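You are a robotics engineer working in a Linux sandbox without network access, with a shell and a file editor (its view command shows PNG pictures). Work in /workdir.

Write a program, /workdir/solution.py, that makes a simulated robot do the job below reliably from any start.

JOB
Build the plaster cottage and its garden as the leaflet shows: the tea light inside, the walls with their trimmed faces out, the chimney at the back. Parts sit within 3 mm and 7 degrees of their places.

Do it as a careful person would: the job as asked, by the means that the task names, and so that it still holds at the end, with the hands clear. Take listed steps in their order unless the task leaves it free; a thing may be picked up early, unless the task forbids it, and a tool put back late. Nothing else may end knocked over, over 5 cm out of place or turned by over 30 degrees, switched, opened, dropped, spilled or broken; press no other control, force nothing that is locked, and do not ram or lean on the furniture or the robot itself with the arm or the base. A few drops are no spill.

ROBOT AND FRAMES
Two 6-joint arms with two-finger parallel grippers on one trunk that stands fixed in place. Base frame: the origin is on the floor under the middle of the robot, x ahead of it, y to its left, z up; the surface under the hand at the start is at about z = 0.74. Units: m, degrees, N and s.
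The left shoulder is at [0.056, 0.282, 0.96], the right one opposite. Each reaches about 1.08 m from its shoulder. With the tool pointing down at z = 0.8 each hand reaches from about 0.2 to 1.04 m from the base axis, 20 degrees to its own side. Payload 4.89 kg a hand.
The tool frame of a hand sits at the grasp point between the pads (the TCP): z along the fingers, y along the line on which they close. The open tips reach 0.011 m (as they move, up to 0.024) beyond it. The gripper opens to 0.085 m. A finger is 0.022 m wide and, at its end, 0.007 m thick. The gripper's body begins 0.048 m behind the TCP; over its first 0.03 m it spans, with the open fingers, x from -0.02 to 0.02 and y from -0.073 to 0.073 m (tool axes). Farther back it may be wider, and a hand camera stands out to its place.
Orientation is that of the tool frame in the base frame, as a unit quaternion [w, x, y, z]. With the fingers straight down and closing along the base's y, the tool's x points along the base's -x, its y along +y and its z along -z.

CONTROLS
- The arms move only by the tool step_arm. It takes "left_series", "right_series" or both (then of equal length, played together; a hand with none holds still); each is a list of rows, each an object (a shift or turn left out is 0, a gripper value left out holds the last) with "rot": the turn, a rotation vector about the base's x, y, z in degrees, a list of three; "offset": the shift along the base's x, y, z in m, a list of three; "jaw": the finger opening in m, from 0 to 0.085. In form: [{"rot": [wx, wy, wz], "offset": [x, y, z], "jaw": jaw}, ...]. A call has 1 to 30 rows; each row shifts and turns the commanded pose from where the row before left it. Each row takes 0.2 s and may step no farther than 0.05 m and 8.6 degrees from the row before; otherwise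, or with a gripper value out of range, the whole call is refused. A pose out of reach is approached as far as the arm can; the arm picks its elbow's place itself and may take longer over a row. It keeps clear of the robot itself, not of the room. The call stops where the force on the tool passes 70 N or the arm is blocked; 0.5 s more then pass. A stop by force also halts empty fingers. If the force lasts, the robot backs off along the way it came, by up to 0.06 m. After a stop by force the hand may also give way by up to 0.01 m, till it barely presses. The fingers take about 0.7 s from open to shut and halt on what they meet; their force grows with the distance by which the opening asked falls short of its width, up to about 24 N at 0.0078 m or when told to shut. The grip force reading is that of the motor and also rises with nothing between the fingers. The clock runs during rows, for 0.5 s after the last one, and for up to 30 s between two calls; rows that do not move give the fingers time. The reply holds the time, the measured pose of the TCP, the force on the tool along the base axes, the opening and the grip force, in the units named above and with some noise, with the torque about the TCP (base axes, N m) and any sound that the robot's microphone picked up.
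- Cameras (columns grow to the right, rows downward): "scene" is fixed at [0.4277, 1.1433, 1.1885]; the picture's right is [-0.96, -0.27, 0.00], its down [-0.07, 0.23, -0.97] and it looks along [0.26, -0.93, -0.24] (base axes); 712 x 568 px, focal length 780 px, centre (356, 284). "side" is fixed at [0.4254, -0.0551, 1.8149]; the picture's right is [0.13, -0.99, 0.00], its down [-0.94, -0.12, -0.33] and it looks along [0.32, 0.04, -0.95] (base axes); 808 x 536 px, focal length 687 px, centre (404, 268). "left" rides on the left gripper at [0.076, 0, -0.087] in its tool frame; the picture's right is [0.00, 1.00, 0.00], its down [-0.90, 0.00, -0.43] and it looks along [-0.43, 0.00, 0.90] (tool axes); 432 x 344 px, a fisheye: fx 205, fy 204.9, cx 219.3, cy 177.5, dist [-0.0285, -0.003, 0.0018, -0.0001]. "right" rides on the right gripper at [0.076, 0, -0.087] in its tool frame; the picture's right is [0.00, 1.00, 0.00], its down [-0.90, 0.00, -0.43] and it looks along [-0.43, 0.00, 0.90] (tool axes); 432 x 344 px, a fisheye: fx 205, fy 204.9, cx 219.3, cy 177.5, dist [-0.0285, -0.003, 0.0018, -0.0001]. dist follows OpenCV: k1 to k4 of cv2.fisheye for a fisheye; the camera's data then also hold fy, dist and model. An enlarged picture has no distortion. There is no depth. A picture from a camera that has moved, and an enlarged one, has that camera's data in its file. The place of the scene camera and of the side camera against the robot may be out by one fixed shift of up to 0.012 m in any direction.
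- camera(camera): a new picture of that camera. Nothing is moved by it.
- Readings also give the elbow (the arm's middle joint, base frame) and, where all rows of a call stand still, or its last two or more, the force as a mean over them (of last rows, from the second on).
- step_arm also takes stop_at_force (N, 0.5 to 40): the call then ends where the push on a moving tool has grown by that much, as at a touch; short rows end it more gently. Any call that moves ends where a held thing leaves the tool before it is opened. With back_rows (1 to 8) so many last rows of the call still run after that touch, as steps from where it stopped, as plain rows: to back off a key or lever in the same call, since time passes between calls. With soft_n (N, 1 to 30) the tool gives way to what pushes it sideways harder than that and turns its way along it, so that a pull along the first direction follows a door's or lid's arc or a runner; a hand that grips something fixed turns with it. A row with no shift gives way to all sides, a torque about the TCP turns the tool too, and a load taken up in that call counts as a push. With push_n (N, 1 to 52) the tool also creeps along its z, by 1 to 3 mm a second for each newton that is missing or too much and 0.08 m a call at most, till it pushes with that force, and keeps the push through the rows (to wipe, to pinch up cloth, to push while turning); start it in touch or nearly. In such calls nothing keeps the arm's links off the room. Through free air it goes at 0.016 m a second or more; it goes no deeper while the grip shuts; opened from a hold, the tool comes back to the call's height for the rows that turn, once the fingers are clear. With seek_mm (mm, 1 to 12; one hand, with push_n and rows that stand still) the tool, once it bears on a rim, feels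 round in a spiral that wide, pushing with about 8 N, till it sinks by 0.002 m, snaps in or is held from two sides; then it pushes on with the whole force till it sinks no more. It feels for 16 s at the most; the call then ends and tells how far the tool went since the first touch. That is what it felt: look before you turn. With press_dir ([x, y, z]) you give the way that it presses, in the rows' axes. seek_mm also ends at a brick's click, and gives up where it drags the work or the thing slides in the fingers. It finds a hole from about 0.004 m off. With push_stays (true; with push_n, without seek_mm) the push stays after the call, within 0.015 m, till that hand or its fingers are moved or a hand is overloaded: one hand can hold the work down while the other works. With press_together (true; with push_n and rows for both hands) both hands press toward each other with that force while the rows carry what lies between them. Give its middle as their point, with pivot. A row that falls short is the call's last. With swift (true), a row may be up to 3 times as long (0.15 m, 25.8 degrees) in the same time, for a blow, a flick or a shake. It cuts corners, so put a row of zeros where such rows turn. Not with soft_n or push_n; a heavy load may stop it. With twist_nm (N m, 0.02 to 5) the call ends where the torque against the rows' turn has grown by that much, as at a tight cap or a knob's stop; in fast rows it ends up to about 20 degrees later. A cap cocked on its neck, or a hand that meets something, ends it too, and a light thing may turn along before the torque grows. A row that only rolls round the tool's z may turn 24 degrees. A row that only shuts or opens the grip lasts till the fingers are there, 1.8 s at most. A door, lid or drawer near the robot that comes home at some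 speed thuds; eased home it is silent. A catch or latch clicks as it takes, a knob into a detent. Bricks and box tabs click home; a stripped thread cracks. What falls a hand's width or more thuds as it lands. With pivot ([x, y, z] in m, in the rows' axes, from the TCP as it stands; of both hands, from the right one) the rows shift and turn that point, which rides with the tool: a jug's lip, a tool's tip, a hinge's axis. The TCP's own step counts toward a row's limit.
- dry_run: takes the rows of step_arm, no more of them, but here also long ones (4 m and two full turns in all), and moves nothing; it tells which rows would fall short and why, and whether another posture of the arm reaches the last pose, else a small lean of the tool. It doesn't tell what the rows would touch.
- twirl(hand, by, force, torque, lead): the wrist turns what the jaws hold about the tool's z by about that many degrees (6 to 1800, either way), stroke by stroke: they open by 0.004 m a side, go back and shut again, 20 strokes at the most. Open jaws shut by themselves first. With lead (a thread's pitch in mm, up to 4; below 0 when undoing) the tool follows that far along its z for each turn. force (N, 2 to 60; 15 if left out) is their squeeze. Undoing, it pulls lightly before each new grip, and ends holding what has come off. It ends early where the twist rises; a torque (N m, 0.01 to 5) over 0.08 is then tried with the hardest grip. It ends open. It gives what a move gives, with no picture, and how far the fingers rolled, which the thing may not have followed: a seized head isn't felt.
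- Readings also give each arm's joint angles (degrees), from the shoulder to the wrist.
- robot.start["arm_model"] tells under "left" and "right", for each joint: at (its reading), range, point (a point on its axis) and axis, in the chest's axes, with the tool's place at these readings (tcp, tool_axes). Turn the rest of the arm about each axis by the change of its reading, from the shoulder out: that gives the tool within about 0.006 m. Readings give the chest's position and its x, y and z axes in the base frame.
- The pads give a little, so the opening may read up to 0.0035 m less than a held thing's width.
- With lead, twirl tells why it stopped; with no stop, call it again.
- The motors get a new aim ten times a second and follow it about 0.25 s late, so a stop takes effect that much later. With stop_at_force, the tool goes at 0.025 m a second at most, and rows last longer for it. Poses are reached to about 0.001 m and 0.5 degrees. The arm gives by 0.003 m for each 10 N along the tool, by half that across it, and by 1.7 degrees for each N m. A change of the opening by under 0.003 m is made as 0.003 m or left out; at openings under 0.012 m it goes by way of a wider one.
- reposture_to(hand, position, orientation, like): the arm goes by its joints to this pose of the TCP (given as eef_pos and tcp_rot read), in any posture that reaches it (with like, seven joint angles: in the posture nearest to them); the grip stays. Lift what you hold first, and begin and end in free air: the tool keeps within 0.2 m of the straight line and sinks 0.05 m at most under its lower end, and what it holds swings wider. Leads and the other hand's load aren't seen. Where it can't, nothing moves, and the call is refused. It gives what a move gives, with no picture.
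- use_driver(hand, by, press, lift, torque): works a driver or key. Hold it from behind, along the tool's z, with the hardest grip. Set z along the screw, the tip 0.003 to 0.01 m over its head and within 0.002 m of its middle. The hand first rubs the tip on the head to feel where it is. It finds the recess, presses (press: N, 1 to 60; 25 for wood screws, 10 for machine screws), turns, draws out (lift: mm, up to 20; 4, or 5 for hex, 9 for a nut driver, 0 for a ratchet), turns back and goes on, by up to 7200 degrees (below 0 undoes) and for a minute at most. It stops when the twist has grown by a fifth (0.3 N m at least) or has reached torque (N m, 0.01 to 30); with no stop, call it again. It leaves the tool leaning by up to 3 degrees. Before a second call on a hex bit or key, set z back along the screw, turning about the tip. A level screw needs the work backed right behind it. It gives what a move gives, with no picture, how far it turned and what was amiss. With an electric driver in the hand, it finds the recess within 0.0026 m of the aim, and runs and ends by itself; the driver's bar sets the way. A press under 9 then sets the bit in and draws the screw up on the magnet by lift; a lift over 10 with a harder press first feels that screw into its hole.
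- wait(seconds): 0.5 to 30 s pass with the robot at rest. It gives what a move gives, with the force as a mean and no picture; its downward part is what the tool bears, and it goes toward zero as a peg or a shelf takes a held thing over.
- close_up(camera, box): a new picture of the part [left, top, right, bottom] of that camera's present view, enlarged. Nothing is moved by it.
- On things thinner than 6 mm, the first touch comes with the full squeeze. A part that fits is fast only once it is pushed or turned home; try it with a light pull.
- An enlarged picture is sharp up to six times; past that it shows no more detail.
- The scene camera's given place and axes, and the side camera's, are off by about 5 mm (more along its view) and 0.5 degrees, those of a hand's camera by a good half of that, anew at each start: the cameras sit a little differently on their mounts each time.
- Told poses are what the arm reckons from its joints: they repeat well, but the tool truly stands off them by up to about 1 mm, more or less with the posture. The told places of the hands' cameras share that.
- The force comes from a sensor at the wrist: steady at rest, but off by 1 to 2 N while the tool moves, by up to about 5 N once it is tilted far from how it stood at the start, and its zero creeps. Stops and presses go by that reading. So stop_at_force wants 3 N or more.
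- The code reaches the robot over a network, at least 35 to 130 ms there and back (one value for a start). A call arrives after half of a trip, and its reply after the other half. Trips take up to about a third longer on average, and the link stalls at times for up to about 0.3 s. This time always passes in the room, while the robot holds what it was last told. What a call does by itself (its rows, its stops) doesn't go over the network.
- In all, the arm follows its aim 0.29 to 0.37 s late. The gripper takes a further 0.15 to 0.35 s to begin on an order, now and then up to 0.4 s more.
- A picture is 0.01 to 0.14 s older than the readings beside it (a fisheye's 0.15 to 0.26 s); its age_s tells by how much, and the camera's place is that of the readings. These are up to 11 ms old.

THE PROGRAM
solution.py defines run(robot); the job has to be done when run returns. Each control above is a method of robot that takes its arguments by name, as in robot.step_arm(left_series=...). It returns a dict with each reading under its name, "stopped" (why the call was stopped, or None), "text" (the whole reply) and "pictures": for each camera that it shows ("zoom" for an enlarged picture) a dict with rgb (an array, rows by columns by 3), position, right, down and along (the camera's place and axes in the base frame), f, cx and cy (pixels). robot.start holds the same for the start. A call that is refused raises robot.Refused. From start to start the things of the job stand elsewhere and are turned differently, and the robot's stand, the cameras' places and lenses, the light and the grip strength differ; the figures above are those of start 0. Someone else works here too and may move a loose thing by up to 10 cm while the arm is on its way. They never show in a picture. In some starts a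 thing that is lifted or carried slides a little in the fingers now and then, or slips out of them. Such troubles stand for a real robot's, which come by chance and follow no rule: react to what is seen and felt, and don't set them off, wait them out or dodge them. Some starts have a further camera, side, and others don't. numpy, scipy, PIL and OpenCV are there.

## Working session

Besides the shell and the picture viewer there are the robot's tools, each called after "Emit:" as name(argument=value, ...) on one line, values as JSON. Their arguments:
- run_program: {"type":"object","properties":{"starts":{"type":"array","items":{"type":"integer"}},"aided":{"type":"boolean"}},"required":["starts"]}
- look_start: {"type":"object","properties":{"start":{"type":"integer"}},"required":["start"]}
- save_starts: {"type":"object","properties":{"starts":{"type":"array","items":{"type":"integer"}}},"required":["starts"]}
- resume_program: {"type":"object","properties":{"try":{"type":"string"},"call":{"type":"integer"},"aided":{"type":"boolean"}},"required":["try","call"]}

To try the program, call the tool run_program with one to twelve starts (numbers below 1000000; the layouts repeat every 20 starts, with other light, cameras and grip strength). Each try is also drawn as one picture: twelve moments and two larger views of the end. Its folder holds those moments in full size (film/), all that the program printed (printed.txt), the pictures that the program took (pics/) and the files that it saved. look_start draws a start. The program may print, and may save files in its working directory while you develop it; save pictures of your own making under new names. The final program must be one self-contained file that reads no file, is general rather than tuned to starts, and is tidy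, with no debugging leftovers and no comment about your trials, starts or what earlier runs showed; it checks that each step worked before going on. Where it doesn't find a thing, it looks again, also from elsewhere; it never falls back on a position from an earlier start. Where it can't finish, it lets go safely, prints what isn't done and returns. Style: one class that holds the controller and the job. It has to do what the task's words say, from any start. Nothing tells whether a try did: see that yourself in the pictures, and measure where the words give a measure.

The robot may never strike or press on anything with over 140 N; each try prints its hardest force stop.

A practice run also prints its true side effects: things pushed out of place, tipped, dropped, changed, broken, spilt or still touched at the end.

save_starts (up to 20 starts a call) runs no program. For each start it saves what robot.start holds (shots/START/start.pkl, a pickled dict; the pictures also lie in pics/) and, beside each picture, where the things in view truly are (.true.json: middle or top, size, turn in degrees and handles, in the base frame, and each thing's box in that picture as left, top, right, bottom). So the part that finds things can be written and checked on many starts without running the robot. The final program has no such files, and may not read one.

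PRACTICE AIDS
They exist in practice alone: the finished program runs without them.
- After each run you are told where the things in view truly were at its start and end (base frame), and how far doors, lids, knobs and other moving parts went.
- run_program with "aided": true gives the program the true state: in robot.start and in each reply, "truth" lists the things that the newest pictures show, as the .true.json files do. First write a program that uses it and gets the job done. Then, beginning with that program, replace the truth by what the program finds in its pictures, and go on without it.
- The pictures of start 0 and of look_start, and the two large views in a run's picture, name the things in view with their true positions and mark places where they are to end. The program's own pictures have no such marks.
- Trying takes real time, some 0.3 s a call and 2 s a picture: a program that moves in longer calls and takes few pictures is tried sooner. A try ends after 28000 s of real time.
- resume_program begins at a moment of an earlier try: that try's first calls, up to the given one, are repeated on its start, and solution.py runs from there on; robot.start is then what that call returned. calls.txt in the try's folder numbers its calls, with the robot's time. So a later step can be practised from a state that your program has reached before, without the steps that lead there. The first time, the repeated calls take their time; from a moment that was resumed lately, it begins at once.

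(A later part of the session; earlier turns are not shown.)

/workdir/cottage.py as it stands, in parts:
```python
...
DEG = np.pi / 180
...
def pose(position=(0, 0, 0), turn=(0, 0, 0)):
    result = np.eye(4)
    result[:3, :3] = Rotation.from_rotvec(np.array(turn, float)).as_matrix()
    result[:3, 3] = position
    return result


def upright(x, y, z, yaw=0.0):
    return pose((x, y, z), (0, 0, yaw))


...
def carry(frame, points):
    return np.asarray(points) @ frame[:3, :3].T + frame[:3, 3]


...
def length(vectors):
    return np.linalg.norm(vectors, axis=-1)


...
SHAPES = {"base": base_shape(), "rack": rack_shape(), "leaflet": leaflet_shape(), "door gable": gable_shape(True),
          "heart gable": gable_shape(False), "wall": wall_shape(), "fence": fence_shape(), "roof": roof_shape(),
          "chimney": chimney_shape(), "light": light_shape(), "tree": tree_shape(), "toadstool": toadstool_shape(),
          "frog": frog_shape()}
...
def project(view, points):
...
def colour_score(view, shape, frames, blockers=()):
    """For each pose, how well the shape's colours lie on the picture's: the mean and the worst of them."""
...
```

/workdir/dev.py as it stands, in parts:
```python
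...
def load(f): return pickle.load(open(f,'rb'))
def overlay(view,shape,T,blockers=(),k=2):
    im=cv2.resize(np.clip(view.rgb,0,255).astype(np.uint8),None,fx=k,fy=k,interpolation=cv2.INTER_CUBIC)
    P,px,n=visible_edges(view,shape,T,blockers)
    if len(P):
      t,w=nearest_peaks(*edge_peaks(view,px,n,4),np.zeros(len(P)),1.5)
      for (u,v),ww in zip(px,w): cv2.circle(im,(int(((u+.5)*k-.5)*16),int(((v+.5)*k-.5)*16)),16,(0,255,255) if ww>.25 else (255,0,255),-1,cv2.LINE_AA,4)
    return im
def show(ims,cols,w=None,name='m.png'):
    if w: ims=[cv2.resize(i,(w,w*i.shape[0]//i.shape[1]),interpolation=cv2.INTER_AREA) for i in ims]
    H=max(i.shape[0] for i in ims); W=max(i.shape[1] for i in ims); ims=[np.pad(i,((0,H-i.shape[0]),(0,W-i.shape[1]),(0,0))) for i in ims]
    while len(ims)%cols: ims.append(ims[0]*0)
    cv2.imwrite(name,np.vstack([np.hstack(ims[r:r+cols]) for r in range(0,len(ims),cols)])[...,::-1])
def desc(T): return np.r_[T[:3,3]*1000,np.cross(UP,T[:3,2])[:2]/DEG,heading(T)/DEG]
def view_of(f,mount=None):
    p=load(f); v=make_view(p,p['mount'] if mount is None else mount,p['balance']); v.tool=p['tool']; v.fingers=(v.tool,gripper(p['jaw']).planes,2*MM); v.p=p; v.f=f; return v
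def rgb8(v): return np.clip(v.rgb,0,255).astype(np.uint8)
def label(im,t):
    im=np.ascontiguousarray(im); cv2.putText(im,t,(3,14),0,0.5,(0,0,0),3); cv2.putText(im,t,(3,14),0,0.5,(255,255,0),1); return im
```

```bash
cd /workdir && cat src/e_arm.py src/h_robot.py; cat z_spy.py z_survey.py fake.py; ls src
```

```text
# ---------------------------------------------------------------- the arms and the room around them

SHOULDERS = {"right": np.array([0.06, -0.42, 0.96]), "left": np.array([0.06, 0.42, 0.96])}
UPPER_ARM, FOREARM, WRIST_ASIDE, WRIST_AHEAD, HAND_LENGTH = 0.425, 0.392, 0.134, 0.1, 0.242
LINK_RADIUS, MOST_ROLL, MOST_TILT, LEAST_SPARE = 0.065, 168 * DEG, 56 * DEG, 5 * MM
ROW_SHIFT, ROW_TURN, ROWS_A_CALL = 0.045, 8.2 * DEG, 30


def wrist_axes(hand, positions, along):
    """The wrist's centre, the axis that leads to it, and the normal of the arm's plane toward the outside."""
    side = np.sign(SHOULDERS[hand][1])
    wrist = positions - HAND_LENGTH * along
    out = wrist - SHOULDERS[hand]
    bearing = np.arctan2(out[..., 1], out[..., 0]) + side * np.arcsin(np.minimum(WRIST_ASIDE / length(out[..., :2]), 1))
    across = np.stack([-np.sin(bearing), np.cos(bearing), np.zeros_like(bearing)], axis=-1)
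    return wrist, unit(np.cross(along, across)), side * across


def posture(hand, tools):
    """For tool poses: the reach to spare, the last joint's roll, the tool's tilt and points along the links."""
    along, facing = tools[..., :3, 2], -tools[..., :3, 0]
    wrist, ahead, outward = wrist_axes(hand, tools[..., :3, 3], along)
    bend = wrist - WRIST_AHEAD * ahead
    end = bend + WRIST_ASIDE * outward
    span = length(end - SHOULDERS[hand])[..., None]
    way = (end - SHOULDERS[hand]) / span
    foot = np.minimum((span ** 2 + UPPER_ARM ** 2 - FOREARM ** 2) / (2 * span), UPPER_ARM)
    elbow = SHOULDERS[hand] + foot * way + np.sqrt(UPPER_ARM ** 2 - foot ** 2) * unit(UP - way * way[..., 2:])
    return Record(spare=UPPER_ARM + FOREARM - span[..., 0], tilt=np.arccos(np.clip(-along[..., 2], -1, 1)),
                  roll=np.arctan2((facing * np.cross(along, ahead)).sum(axis=-1), (facing * ahead).sum(axis=-1)),
                  links=np.stack([wrist, bend, end, (2 * end + elbow) / 3, (end + 2 * elbow) / 3, elbow], axis=-2))


def strain(hand, tools):
    """How awkward tool poses are for the arm; endless where it can't take them."""
    arm = posture(hand, tools)
    cost = (arm.tilt / (22 * DEG)) ** 2 + (0.015 / np.maximum(arm.spare, 1e-6)) ** 2 + (arm.roll / (170 * DEG)) ** 2
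    return np.where((arm.spare > LEAST_SPARE) & (np.abs(arm.roll) < MOST_ROLL) & (arm.tilt < MOST_TILT), cost, np.inf)


def within_reach(hand, tool, spare=0.015):
    """The pose, drawn level toward the shoulder as far as the arm needs."""
    inward = unit((SHOULDERS[hand] - tool[:3, 3]) * [1, 1, 0]) * 3 * MM
    for _ in range(120):
        if posture(hand, tool).spare >= spare:
            break
        tool = shifted(tool, inward)
    return tool


def between(hand, start, end, step=ROW_SHIFT):
    """Poses on a straight line, a row apart, that roll the way round which the last joint allows."""
    rolls = posture(hand, np.array([start, end])).roll
    count = max(1, int(np.ceil(length(end[:3, 3] - start[:3, 3]) / step)))
    while True:
        shares = np.linspace(0, 1, count + 1)[:, None]
        positions, along = (start[:3, k] + shares * (end[:3, k] - start[:3, k]) for k in (3, 2))
        along, roll = unit(along), rolls[0] + shares * (rolls[1] - rolls[0])
        ahead = wrist_axes(hand, positions, along)[1]
        facing = np.cos(roll) * ahead + np.sin(roll) * np.cross(along, ahead)
        tools = np.tile(np.eye(4), (count + 1, 1, 1))
        tools[:, :3] = np.stack([-facing, np.cross(facing, along), along, positions], axis=-1)
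        widest = Rotation.from_matrix(tools[1:, :3, :3] @ tools[:-1, :3, :3].transpose(0, 2, 1)).magnitude().max()
        if widest <= ROW_TURN:
            return list(tools[1:])
        count = max(count + 1, int(count * widest / ROW_TURN))


def make_obstacle(corners):
    """A convex piece together with all that lies under it, so that the way up from a clear pose is clear too."""
    corners = np.vstack([corners, corners * [1, 1, 0]])
    return Record(planes=hull_planes(corners), low=corners.min(axis=0), high=corners.max(axis=0))


def clearance(points, obstacles, limit):
    """The least distance between points and obstacles, up to the limit."""
    least, low, high = limit, points.min(axis=0) - limit, points.max(axis=0) + limit
    for obstacle in obstacles:
        if (obstacle.low < high).all() and (obstacle.high > low).all():
            near = points[((points > obstacle.low - limit) & (points < obstacle.high + limit)).all(axis=1)]
            least = min(least, outside(obstacle.planes, near).min(initial=limit))
    return least


def room_for(hand, tools, skin, obstacles, limit=0.03):
    """The least clearance of the arm's links and of points that ride on the tool, over all these poses."""
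    tools = np.reshape(tools, (-1, 4, 4))
    points = skin @ tools[:, :3, :3].transpose(0, 2, 1) + tools[:, None, :3, 3]
    links = posture(hand, tools).links.reshape(-1, 3)
    return min(clearance(points.reshape(-1, 3), obstacles, limit), clearance(links, obstacles, limit + LINK_RADIUS) - LINK_RADIUS)


def aimed_at(target, yaw, tilt, distance, off_axis=16 * DEG):
    """The tool pose whose camera sees the target from that distance, along a ray tilted from the vertical."""
    tool = pointing_down(yaw, tilt - off_axis)
    return shifted(tool, target - carry(tool, CAMERA_PLACE + distance * np.array([-np.sin(off_axis), 0, np.cos(off_axis)])))


# ---------------------------------------------------------------- the controller and the job

TABLE, TABLE_TINT = 0.74, np.array([0.93, 1.0, 1.05])
NEAREST_WALL = -0.55
TRAVEL_LEVEL = 0.125
PARKS = {"right": (0.36, -0.33, 1.05), "left": (0.33, 0.48, 1.05)}
TILES = [(0.93, -0.28), (0.93, -0.5), (0.93, -0.72), (0.67, -0.72), (0.67, -0.5), (0.67, -0.28), (0.67, -0.05), (0.93, -0.05),
         (0.93, 0.18), (0.67, 0.18)]
TILE_RADIUS = 0.175


class Setback(Exception):
    """A step didn't work out."""


class CottageBuilder:
    def __init__(self, robot):
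        self.robot, self.readings = robot, robot.start
        self.hands = {}
        for name in HANDS:
            lens, tool = make_view(robot.start["pictures"][name], np.eye(4), 1), self.tool(name)
            self.hands[name] = Record(name=name, aim=tool, opening=WIDEST, lens=lens, seat=invert(tool) @ lens.told,
                                      mount=np.eye(4), balance=colour_balance(lens, TABLE, TABLE_TINT), calibrated=False)
        self.hand = None
        self.load = None
        self.things = []
        self.table = TABLE
        self.wall = min(NEAREST_WALL, posture("right", self.tool("right")).links[:, 1].min() - LINK_RADIUS - 0.025)

    # ------------------------------------------------------------ moving

    def tool(self, name=None):
        name = name or self.hand.name
        w, x, y, z = self.readings[name + "_tcp_rot"]
        return pose(self.readings[name + "_eef_pos"], Rotation.from_quat([x, y, z, w]).as_rotvec())

    def gap(self):
        return self.readings[self.hand.name + "_gripper_width"]

    def play(self, tools, **options):
        """Sends one row for each pose; False if the robot stopped on the way."""
        rows = [{"offset": (end - start)[:3, 3].tolist(), "rot": (turn_between(start, end) / DEG).tolist(), "jaw": self.hand.opening}
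                for start, end in zip([self.hand.aim, *tools], tools)]
        self.hand.aim = tools[-1]
        for first in range(0, len(rows), ROWS_A_CALL):
            self.readings = self.robot.step_arm(**{self.hand.name + "_series": rows[first:first + ROWS_A_CALL]}, **options)
            if self.readings["stopped"]:
                self.hand.aim = self.tool()
                return False
        return True

    def near(self, goal, shift=3 * MM, turn=1.5 * DEG):
        return length((goal - self.tool())[:3, 3]) < shift and length(turn_between(self.tool(), goal)) < turn

    def go(self, *stops, step=ROW_SHIFT):
        """Moves through free air by way of these poses and comes to rest at the last."""
        for _ in range(3):
            tools = [self.hand.aim]
            for stop in stops:
                tools += between(self.hand.name, tools[-1], stop, step)
            if not self.play(tools[1:] + [stops[-1]]):
                raise Setback("the arm was stopped: " + self.readings["stopped"])
            for _ in range(4):
                if self.near(stops[-1]):
                    return
                self.readings = self.robot.wait(seconds=0.5)
            self.hand.aim, stops = self.tool(), stops[-1:]
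        raise Setback("the arm fell short")

    def obstacles(self, but=()):
        room = [box((0, 2), (-2, 2), [self.table]), box((-1, 2), (-2, self.wall), [3])]
        return [make_obstacle(piece) for piece in room] + [piece for thing in self.things if thing not in but for piece in thing.obstacles]

    def cargo(self):
        """Points on the hand and on what it holds, in the tool's axes."""
        if self.load is None:
            return gripper(self.hand.opening).skin
        shape = self.load.part.shape
        return np.vstack([gripper(self.load.grip.width).skin, carry(self.load.held, np.vstack([shape.corners, shape.points]))])

    def aloft(self, tool, level=TRAVEL_LEVEL):
        """The pose, raised till the hand and its load are at that level over the table, and within reach."""
        lowest = carry(tool, self.cargo())[:, 2].min()
        return within_reach(self.hand.name, shifted(tool, UP * max(0.0, self.table + level - lowest)))

    def travel(self, goal):
        """Moves to a pose in free air, over the top of everything."""
        name, start, skin = self.hand.name, self.hand.aim, self.cargo()
        obstacles = self.obstacles(but=[self.load.part] if self.load else [])
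        wanted = min(0.02, room_for(name, [start, goal], skin, obstacles) - 2 * MM)
        for inward, level in product((0, 0.12), (TRAVEL_LEVEL, 0.18, 0.24, 0.3)):
            first, last = self.aloft(start, level), self.aloft(goal, level)
            drawn = [shifted(tool, unit(-tool[:3, 3] * [1, 1, 0]) * inward) for tool in (first, last) if inward]
            stops = [start, first, *drawn, last, goal]
            stops = [start] + [stop for before, stop in zip(stops, stops[1:]) if not np.allclose(before, stop)]
            tools = np.array([start] + [tool for pair in zip(stops, stops[1:]) for tool in between(name, *pair, 0.015)])
            if posture(name, tools).spare.min() > LEAST_SPARE / 2 and room_for(name, tools, skin, obstacles) >= wanted:
                return self.go(*stops[1:] or [goal])
        raise Setback("no clear way for the hand")

    def park(self):
        self.hand.opening = WIDEST
        self.travel(shifted(pointing_down(), PARKS[self.hand.name]))

    def use(self, name):
        """Makes this the working hand, with the other one out of its way."""
        if self.hand is None:
            self.hand = self.hands[HANDS[1 - HANDS.index(name)]]
        if self.hand.name != name:
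            self.park()
            self.hand = self.hands[name]

    # ------------------------------------------------------------ looking

    def preview(self, tool):
        """The geometry of the whole picture that the hand's camera would take from a tool pose."""
        lens = self.hand.lens
        return Record(camera=tool @ self.hand.seat @ self.hand.mount, size=lens.size, focal=lens.focal, centre=lens.centre, bend=lens.bend)

    def picture(self, points=None):
        """A new view; enlarged to frame the points, if any are given."""
        if points is None:
            picture = self.robot.camera(camera=self.hand.name)["pictures"][self.hand.name]
        else:
            whole = self.preview(self.tool())
            pixels = np.clip(project(whole, points), 0, whole.size)
            low, high = pixels.min(axis=0), pixels.max(axis=0)
            half = np.clip((high - low).max() / 2, 36, 140)
            middle = np.clip((low + high) / 2, half, whole.size - half)
            frame = np.rint(np.r_[middle - half, middle + half]).astype(int).tolist()
            picture = self.robot.close_up(camera=self.hand.name, box=frame)["pictures"]["zoom"]
        view = make_view(picture, self.hand.mount, self.hand.balance)
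        view.tool = view.told @ invert(self.hand.seat)
        view.fingers = (view.tool, gripper(self.gap()).planes, 2 * MM)
        return view

    def bearing(self, point, name=None):
        out = point - SHOULDERS[name or self.hand.name]
        return np.arctan2(out[1], out[0])

    def station(self, target, yaws, tilts, distances):
        """The easiest pose from which the camera is aimed at the target, or None."""
        tools = np.array([aimed_at(target, *choice) for choice in product(yaws, tilts, distances)])
        costs = strain(self.hand.name, tools)
        obstacles = self.obstacles()
        for k in np.argsort(costs)[:np.isfinite(costs).sum()]:
            if room_for(self.hand.name, tools[k], self.cargo(), obstacles) > 0.024:
                return tools[k]
        return None

    def tile_station(self, x, y):
        target = np.array([x, y, self.table])
        return self.station(target, self.bearing(target) + np.radians([0, -25, -50, -75]), np.radians([8, 16, 24, 32, 40, 48]), (0.45,))

    def tile_picture(self, x, y):
        return self.picture(post(oval(x, y, TILE_RADIUS), [self.table + 0.02]))


import pickle
class Spy:
    def __init__(s,r): s.r=r; s.start=r.start; s.Refused=r.Refused; s.truth=r.start.get('truth'); s.pic=None
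    def __getattr__(s,k):
        def f(**a):
            o=getattr(s.r,k)(**a)
            if o.get('pictures'): s.pic=list(o['pictures'].values())[0]
            if o.get('truth') is not None: s.truth=o['truth']
            return o
        return f
class Saver(CottageBuilder):
    n=0
    def picture(self,points=None):
        v=super().picture(points); v.n=self.n
        p=dict(self.robot.pic); p.update(truth=self.robot.truth,tool=v.tool,jaw=self.gap(),hand=self.hand.name,balance=self.hand.balance,mount=self.hand.mount,
            things=[(t.kind,t.pose,t.place) for t in self.things],table=self.table,held=self.load.held if self.load else None,t=self.readings['t'])
        pickle.dump(p,open('v%03d.pkl'%self.n,'wb')); self.n+=1
        return v
def run(robot):
    b=Saver(Spy(robot))
    for k,(x,y) in enumerate(TILES):
        b.use('left' if y>0.1 else 'right')
        y=max(y,b.wall+0.13)
        T=b.tile_station(x,y)
        if T is None: print('no station',x,y); continue
        b.travel(T); b.tile_picture(x,y)
        if k in(0,7):
            v=b.picture()
            if k==0:
                e=table_end(v,b.table); print('end',e)
                if e: b.wall=e-0.01
# kinematic stand-in, to catch programming errors before a real run
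from dev import *
class Fake:
    class Refused(Exception): pass
    def __init__(s,i): s.start=load(f'/workdir/shots/{i}/start.pkl'); s.r=dict(s.start); s.T={h:s.tool(h) for h in HANDS}; s.rows=0
    def tool(s,h): w,x,y,z=s.r[h+'_tcp_rot']; return pose(s.r[h+'_eef_pos'],Rotation.from_quat([x,y,z,w]).as_rotvec())
    def step_arm(s,**k):
        s.r=dict(s.r)
        for h in HANDS:
            for row in k.get(h+'_series',[]):
                o=np.array(row.get('offset',[0,0,0])); w=np.array(row.get('rot',[0,0,0])); assert length(o)<=.05 and length(w)<=8.6
                T=s.T[h]; s.T[h]=pose(T[:3,3]+o,w*DEG)@pose(-T[:3,3])@T; s.r['t']+=.2
                if 'jaw' in row: s.r[h+'_gripper_width']=row['jaw']
            q=Rotation.from_matrix(s.T[h][:3,:3]).as_quat(); s.r[h+'_tcp_rot']=[q[3],*q[:3]]; s.r[h+'_eef_pos']=s.T[h][:3,3].tolist()
        s.r['t']+=.6
        return s.r
    def wait(s,seconds): return s.r
    def camera(s,camera): return s.r
    def close_up(s,camera,box): print(camera,desc(s.T[camera]),posture(camera,s.T[camera]).spare,box); return dict(s.r,pictures={'zoom':s.start['pictures'][camera]})
a_geom.py
b_models.py
c_vision.py
d_find.py
e_arm.py
h_robot.py
```

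```bash
cd /workdir && cat > t11.py <<'E'
from dev import *
for s,name in ((20,'m.png'),(32,'m1.png')):
    ims=[label(rgb8(view_of(f'runs/009_start{s}/v{k:03d}.pkl')),f'{s}:{k}') for k in range(12)]
    print([i.shape for i in ims])
    ims=[cv2.resize(i,(480,480*i.shape[0]//i.shape[1]),interpolation=cv2.INTER_AREA) for i in ims]
    show(ims,4,name=name)
p=load('runs/009_start20/v000.pkl'); print({k:(v if k!='rgb' else v.shape) for k,v in p.items()})
E
python3 t11.py
```

```text
[(432, 432, 3), (344, 432, 3), (432, 432, 3), (432, 432, 3), (432, 432, 3), (432, 432, 3), (432, 432, 3), (432, 432, 3), (432, 432, 3), (344, 432, 3), (432, 432, 3), (432, 432, 3)]
[(432, 432, 3), (344, 432, 3), (432, 432, 3), (432, 432, 3), (432, 432, 3), (432, 432, 3), (432, 432, 3), (432, 432, 3), (432, 432, 3), (344, 432, 3), (432, 432, 3), (432, 432, 3)]
{'position': array([ 0.75, -0.31,  1.15]), 'right': array([-0.16,  0.99, -0.  ]), 'down': array([0.82, 0.14, 0.55]), 'along': array([ 0.54,  0.09, -0.83]), 'f': 448.6, 'cx': 216.9, 'cy': 333.4, 'age_s': 0.193, 'rgb': (432, 432, 3), 'truth': [{'name': 'garden base', 'centre': [0.825, -0.091, 0.748], 'size': [0.23, 0.176, 0.016], 'yaw': -87.0, 'tilt': 0, 'foot_top_z': [0.74, 0.756]}, {'name': 'door gable', 'centre': [0.822, 0.287, 0.797], 'size': [0.08, 0.01, 0.098], 'yaw': -61.0, 'tilt': 0, 'foot_top_z': [0.748, 0.846]}, {'name': 'heart gable', 'centre': [0.875, 0.188, 0.797], 'size': [0.08, 0.01, 0.098], 'yaw': -61.0, 'tilt': 0, 'foot_top_z': [0.748, 0.846]}, {'name': 'window wall', 'centre': [0.765, 0.256, 0.776], 'size': [0.068, 0.01, 0.056], 'yaw': -61.0, 'tilt': 0, 'foot_top_z': [0.748, 0.804]}, {'name': 'picket fence', 'centre': [0.708, 0.224, 0.768], 'size': [0.061, 0.008, 0.039], 'yaw': -61.0, 'tilt': 0, 'foot_top_z': [0.748, 0.787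]}, {'name': 'window wall', 'centre': [0.818, 0.157, 0.776], 'size': [0.068, 0.01, 0.056], 'yaw': -61.0, 'tilt': 0, 'foot_top_z': [0.748, 0.804]}, {'name': 'picket fence', 'centre': [0.761, 0.126, 0.768], 'size': [0.061, 0.008, 0.039], 'yaw': -61.0, 'tilt': 0, 'foot_top_z': [0.748, 0.787]}, {'name': 'cottage roof', 'centre': [0.745, -0.31, 0.78], 'size': [0.114, 0.108, 0.08], 'yaw': -84.0, 'tilt': 0, 'foot_top_z': [0.74, 0.82]}, {'name': 'chimney', 'centre': [0.971, -0.479, 0.754], 'size': [0.025, 0.025, 0.028], 'yaw': 64.0, 'tilt': 0, 'foot_top_z': [0.74, 0.768]}, {'name': 'battery tea light', 'centre': [0.667, 0.021, 0.758], 'size': [0.036, 0.036, 0.035], 'yaw': -141.0, 'tilt': 0, 'foot_top_z': [0.74, 0.775]}, {'name': 'garden tree', 'centre': [0.65, -0.17, 0.772], 'size': [0.033, 0.033, 0.064], 'yaw': 34.0, 'tilt': 0, 'foot_top_z': [0.74, 0.804]}, {'name': 'garden tree', 'centre': [0.671, -0.455, 0.772], 'size': [0.033, 0.033, 0.064], 'yaw': -132.0, 'tilt': 0, 'foot_top_z': [0.74, 0.804]}, {'name': 'toadstool', 'centre': [0.626, -0.246, 0.758], 'size': [0.032, 0.032, 0.036], 'yaw': -36.0, 'tilt': 0, 'foot_top_z': [0.74, 0.776]}, {'name': 'pond frog', 'centre': [0.652, -0.059, 0.746], 'size': [0.038, 0.028, 0.012], 'yaw': 97.0, 'tilt': 0, 'foot_top_z': [0.74, 0.752]}], 'tool': array([[-0.98, -0.16,  0.14,  0.84],
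       [-0.16,  0.99,  0.02, -0.29],
       [-0.14, -0.  , -0.99,  1.08],
       [ 0.  ,  0.  ,  0.  ,  1.  ]]), 'jaw': 0.0852, 'hand': 'right', 'balance': array([1.02, 1.  , 1.03]), 'mount': array([[1., 0., 0., 0.],
       [0., 1., 0., 0.],
       [0., 0., 1., 0.],
       [0., 0., 0., 1.]]), 'things': [], 'table': 0.74, 'held': None, 't': 4.5}
```

View /workdir/m.png

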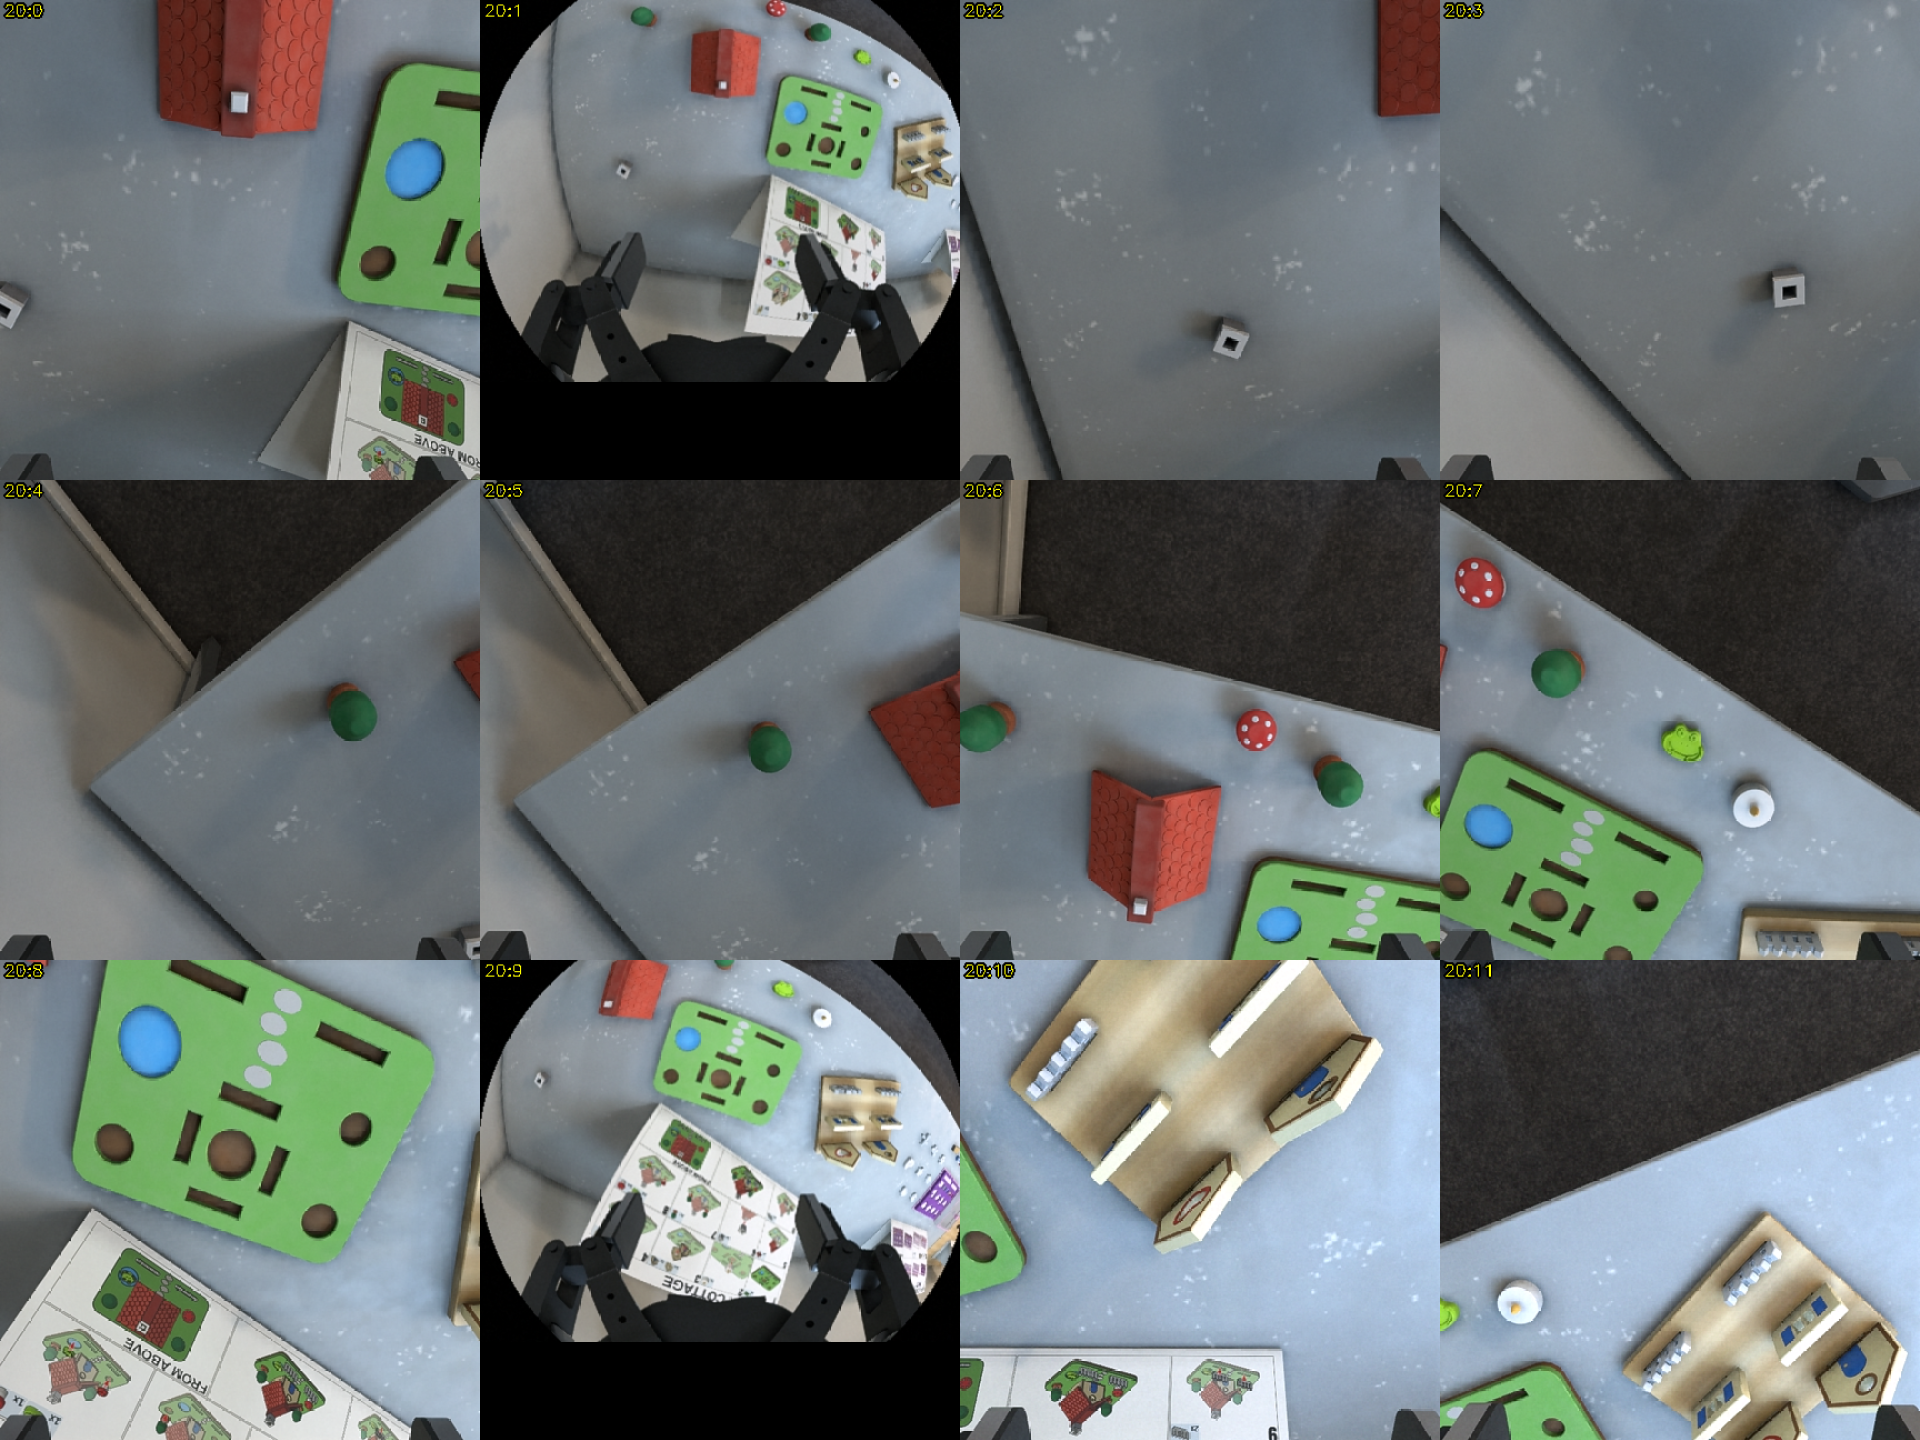

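View /workdir/m1.png

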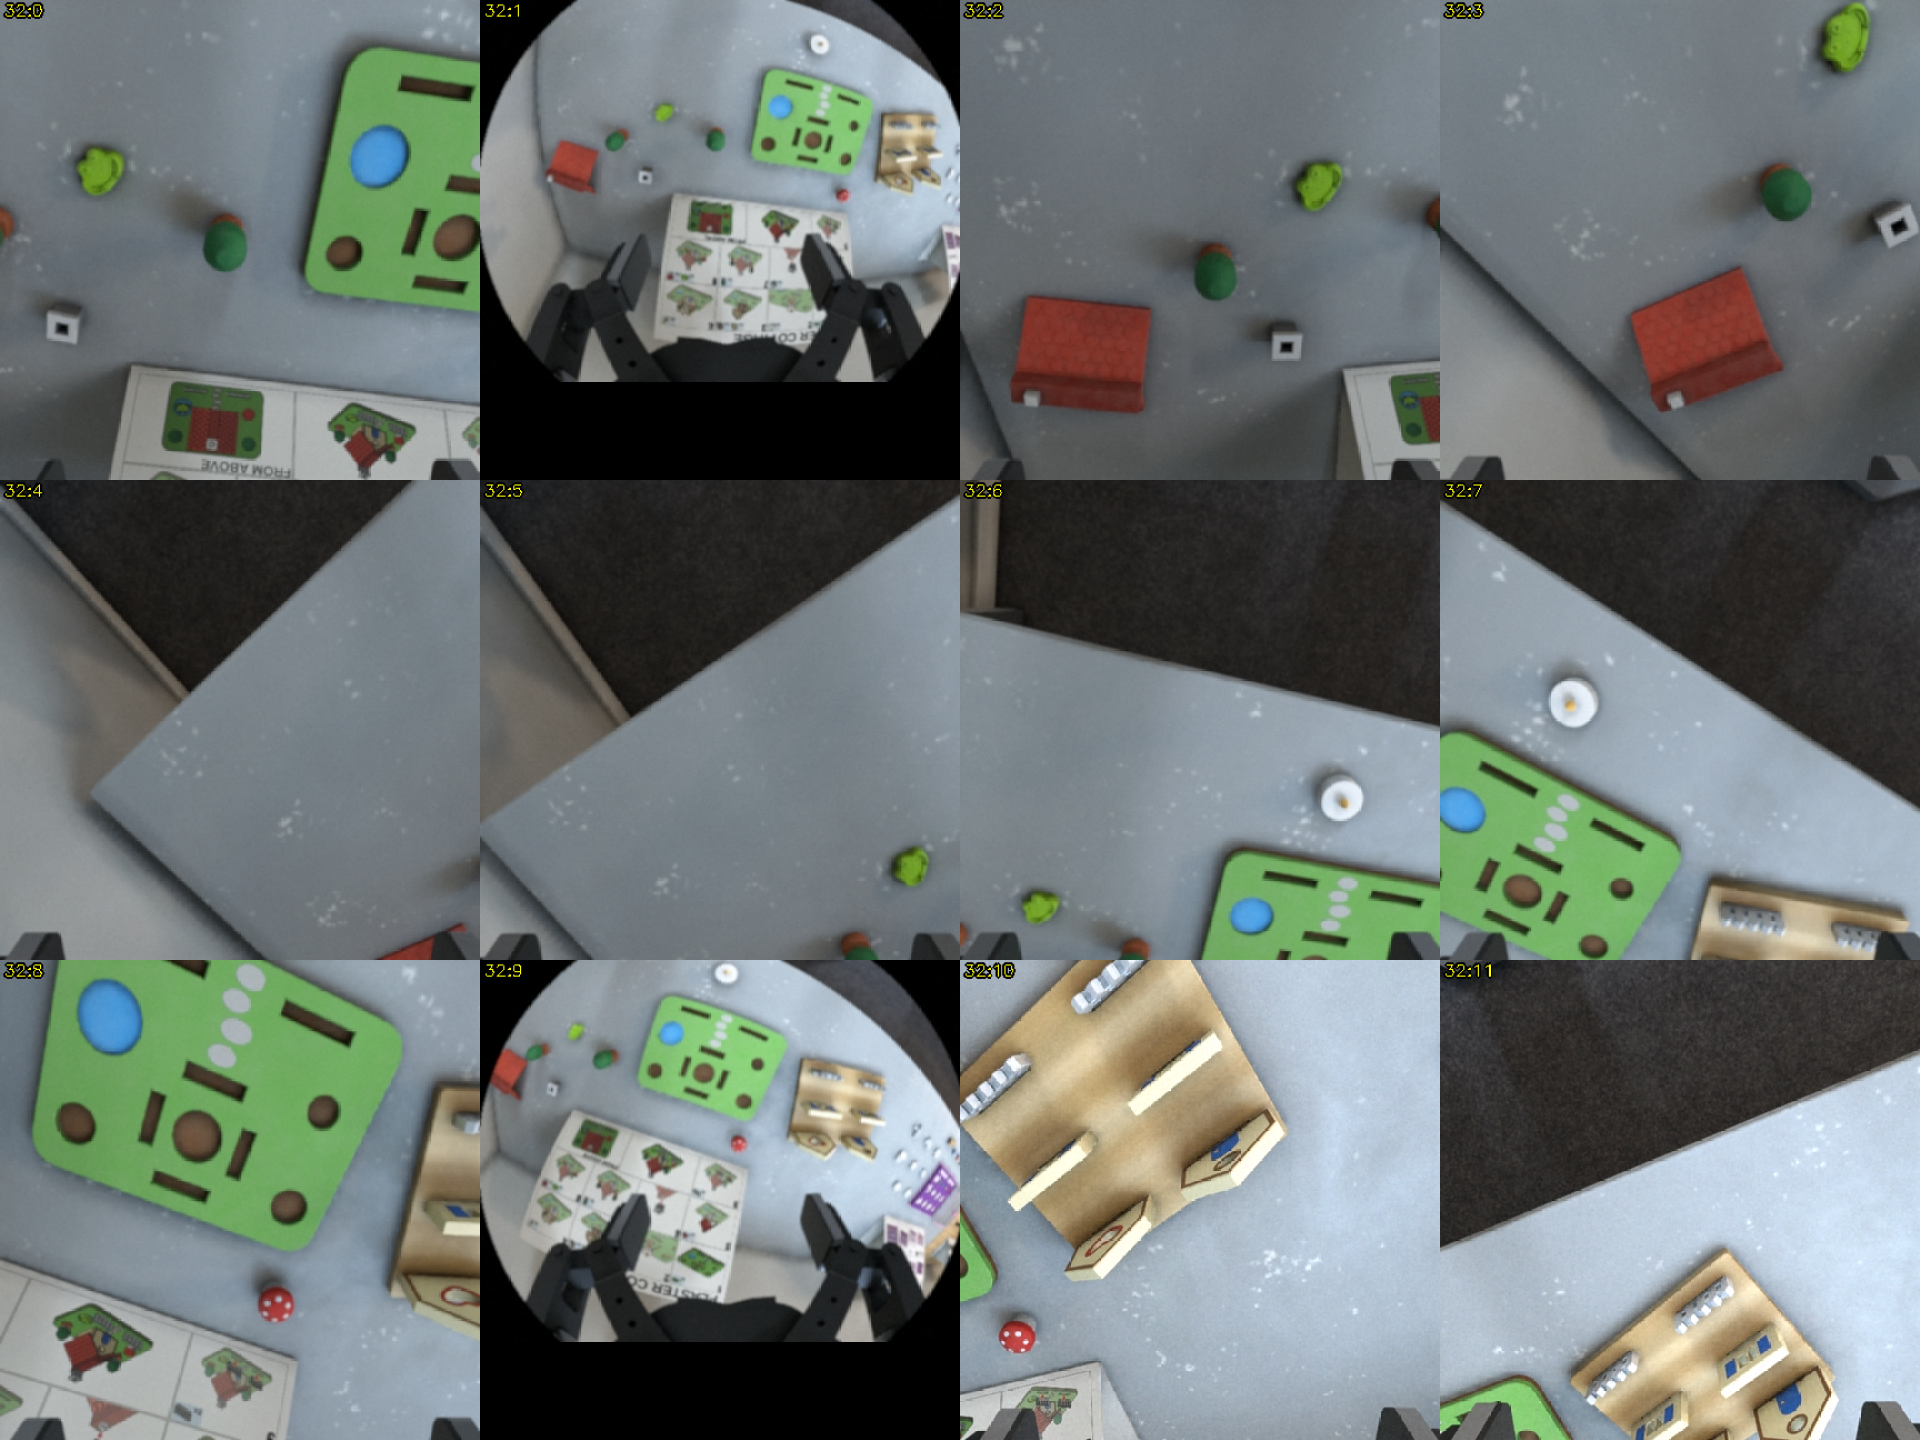

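```bash
cd /workdir && cat >> dev.py <<'E'
NAMES={'garden base':'base','panel rack':'rack','door gable':'door gable','heart gable':'heart gable','window wall':'wall','picket fence':'fence','cottage roof':'roof','chimney':'chimney','battery tea light':'light','garden tree':'tree','toadstool':'toadstool','pond frog':'frog','leaflet':'leaflet'}
def true_pose(t):
    k=NAMES[t['name']]; T=upright(*t['centre'],t['yaw']*DEG)
    mid=np.array([0,0.0965,0.1325]) if k=='leaflet' else SHAPES[k].middle
    T=T@pose(-mid); T[2,3]=t['foot_top_z'][0]; return k,T
def true_things(i):
    import json
    out=[]
    for f in sorted(glob.glob(f'shots/{i%20}/**/*.true.json',recursive=True)):
        d=json.load(open(f)); d=d if isinstance(d,list) else d.get('things',d)
        for t in d:
            if t['name'] in NAMES:
                k,T=true_pose(t)
                if not any(k==a and length(T[:3,3]-B[:3,3])<.005 for a,B in out): out.append((k,T))
    return out
STARTS=(20,21,22,23,25,26,30,31,32,33,34,37)
E
cat truths.py; cat > t12.py <<'E'
from dev import *
for i in range(20):
    T=true_things(i); print(i,len(T),[desc(B)[[0,1,5]] for k,B in T if k=='leaflet'],[desc(B)[[0,1,5]] for k,B in T if k=='base'])
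ims=[]
for s in (20,32,34):
    for n in (1,9):
        v=view_of(f'runs/009_start{s}/v{n:03d}.pkl'); T=[B for k,B in true_things(s) if k=='leaflet'][0]
        im=overlay(v,SHAPES['leaflet'],T,[v.fingers],k=2)
        for c,m in SHAPES['leaflet'].marks.items():
            for u,w in project(v,carry(T,m[:,:3])): cv2.circle(im,(int(u*2),int(w*2)),2,(255,0,0) if c=='grey' else (0,0,255),-1)
        ims.append(im[200:688,200:864]); print(colour_score(v,SHAPES['leaflet'],[T],[v.fingers]))
show(ims,3)
E
python3 t12.py
```

```text
import pickle, json, glob, numpy as np
def truth(i):
    seen={}
    for f in sorted(glob.glob(f'/workdir/shots/{i}/pics/*.true.json')):
        for t in json.load(open(f))['things']:
            seen[(t['name'],tuple(t['centre']))]=t
    return [seen[k] for k in sorted(seen)]
0 15 [] [array([825., -91., -87.])]
1 14 [] [array([ 868., -186.,   96.])]
2 15 [] [array([ 756., -179.,  -76.])]
3 15 [] [array([ 764., -179.,   89.])]
4 15 [] [array([ 836., -141.,  -93.])]
5 15 [] [array([ 875., -189.,  -93.])]
6 14 [] [array([725., -13.,  -2.])]
7 15 [] [array([ 794., -128.,  -83.])]
8 15 [] [array([ 799., -120.,  -86.])]
9 15 [] [array([ 731., -111.,    1.])]
10 15 [] [array([ 834., -211.,  -90.])]
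11 15 [] [array([ 820., -218.,  -86.])]
12 15 [] [array([ 825., -122.,  -89.])]
13 15 [] [array([788., -72., 118.])]
14 15 [] [array([ 856., -244.,  -86.])]
15 15 [] [array([820., -72., -87.])]
16 15 [] [array([ 776., -105.,  -90.])]
17 15 [] [array([ 692., -237.,  -84.])]
18 15 [] [array([ 758., -100.,   89.])]
19 15 [] [array([ 774., -200.,  -10.])]Traceback (most recent call last):
  File "/workdir/t12.py", line 7, in <module>
    v=view_of(f'runs/009_start{s}/v{n:03d}.pkl'); T=[B for k,B in true_things(s) if k=='leaflet'][0]
                                                    ~~~~~~~~~~~~~~~~~~~~~~~~~~~~~~~~~~~~~~~~~~~~~^^^
IndexError: list index out of range
```

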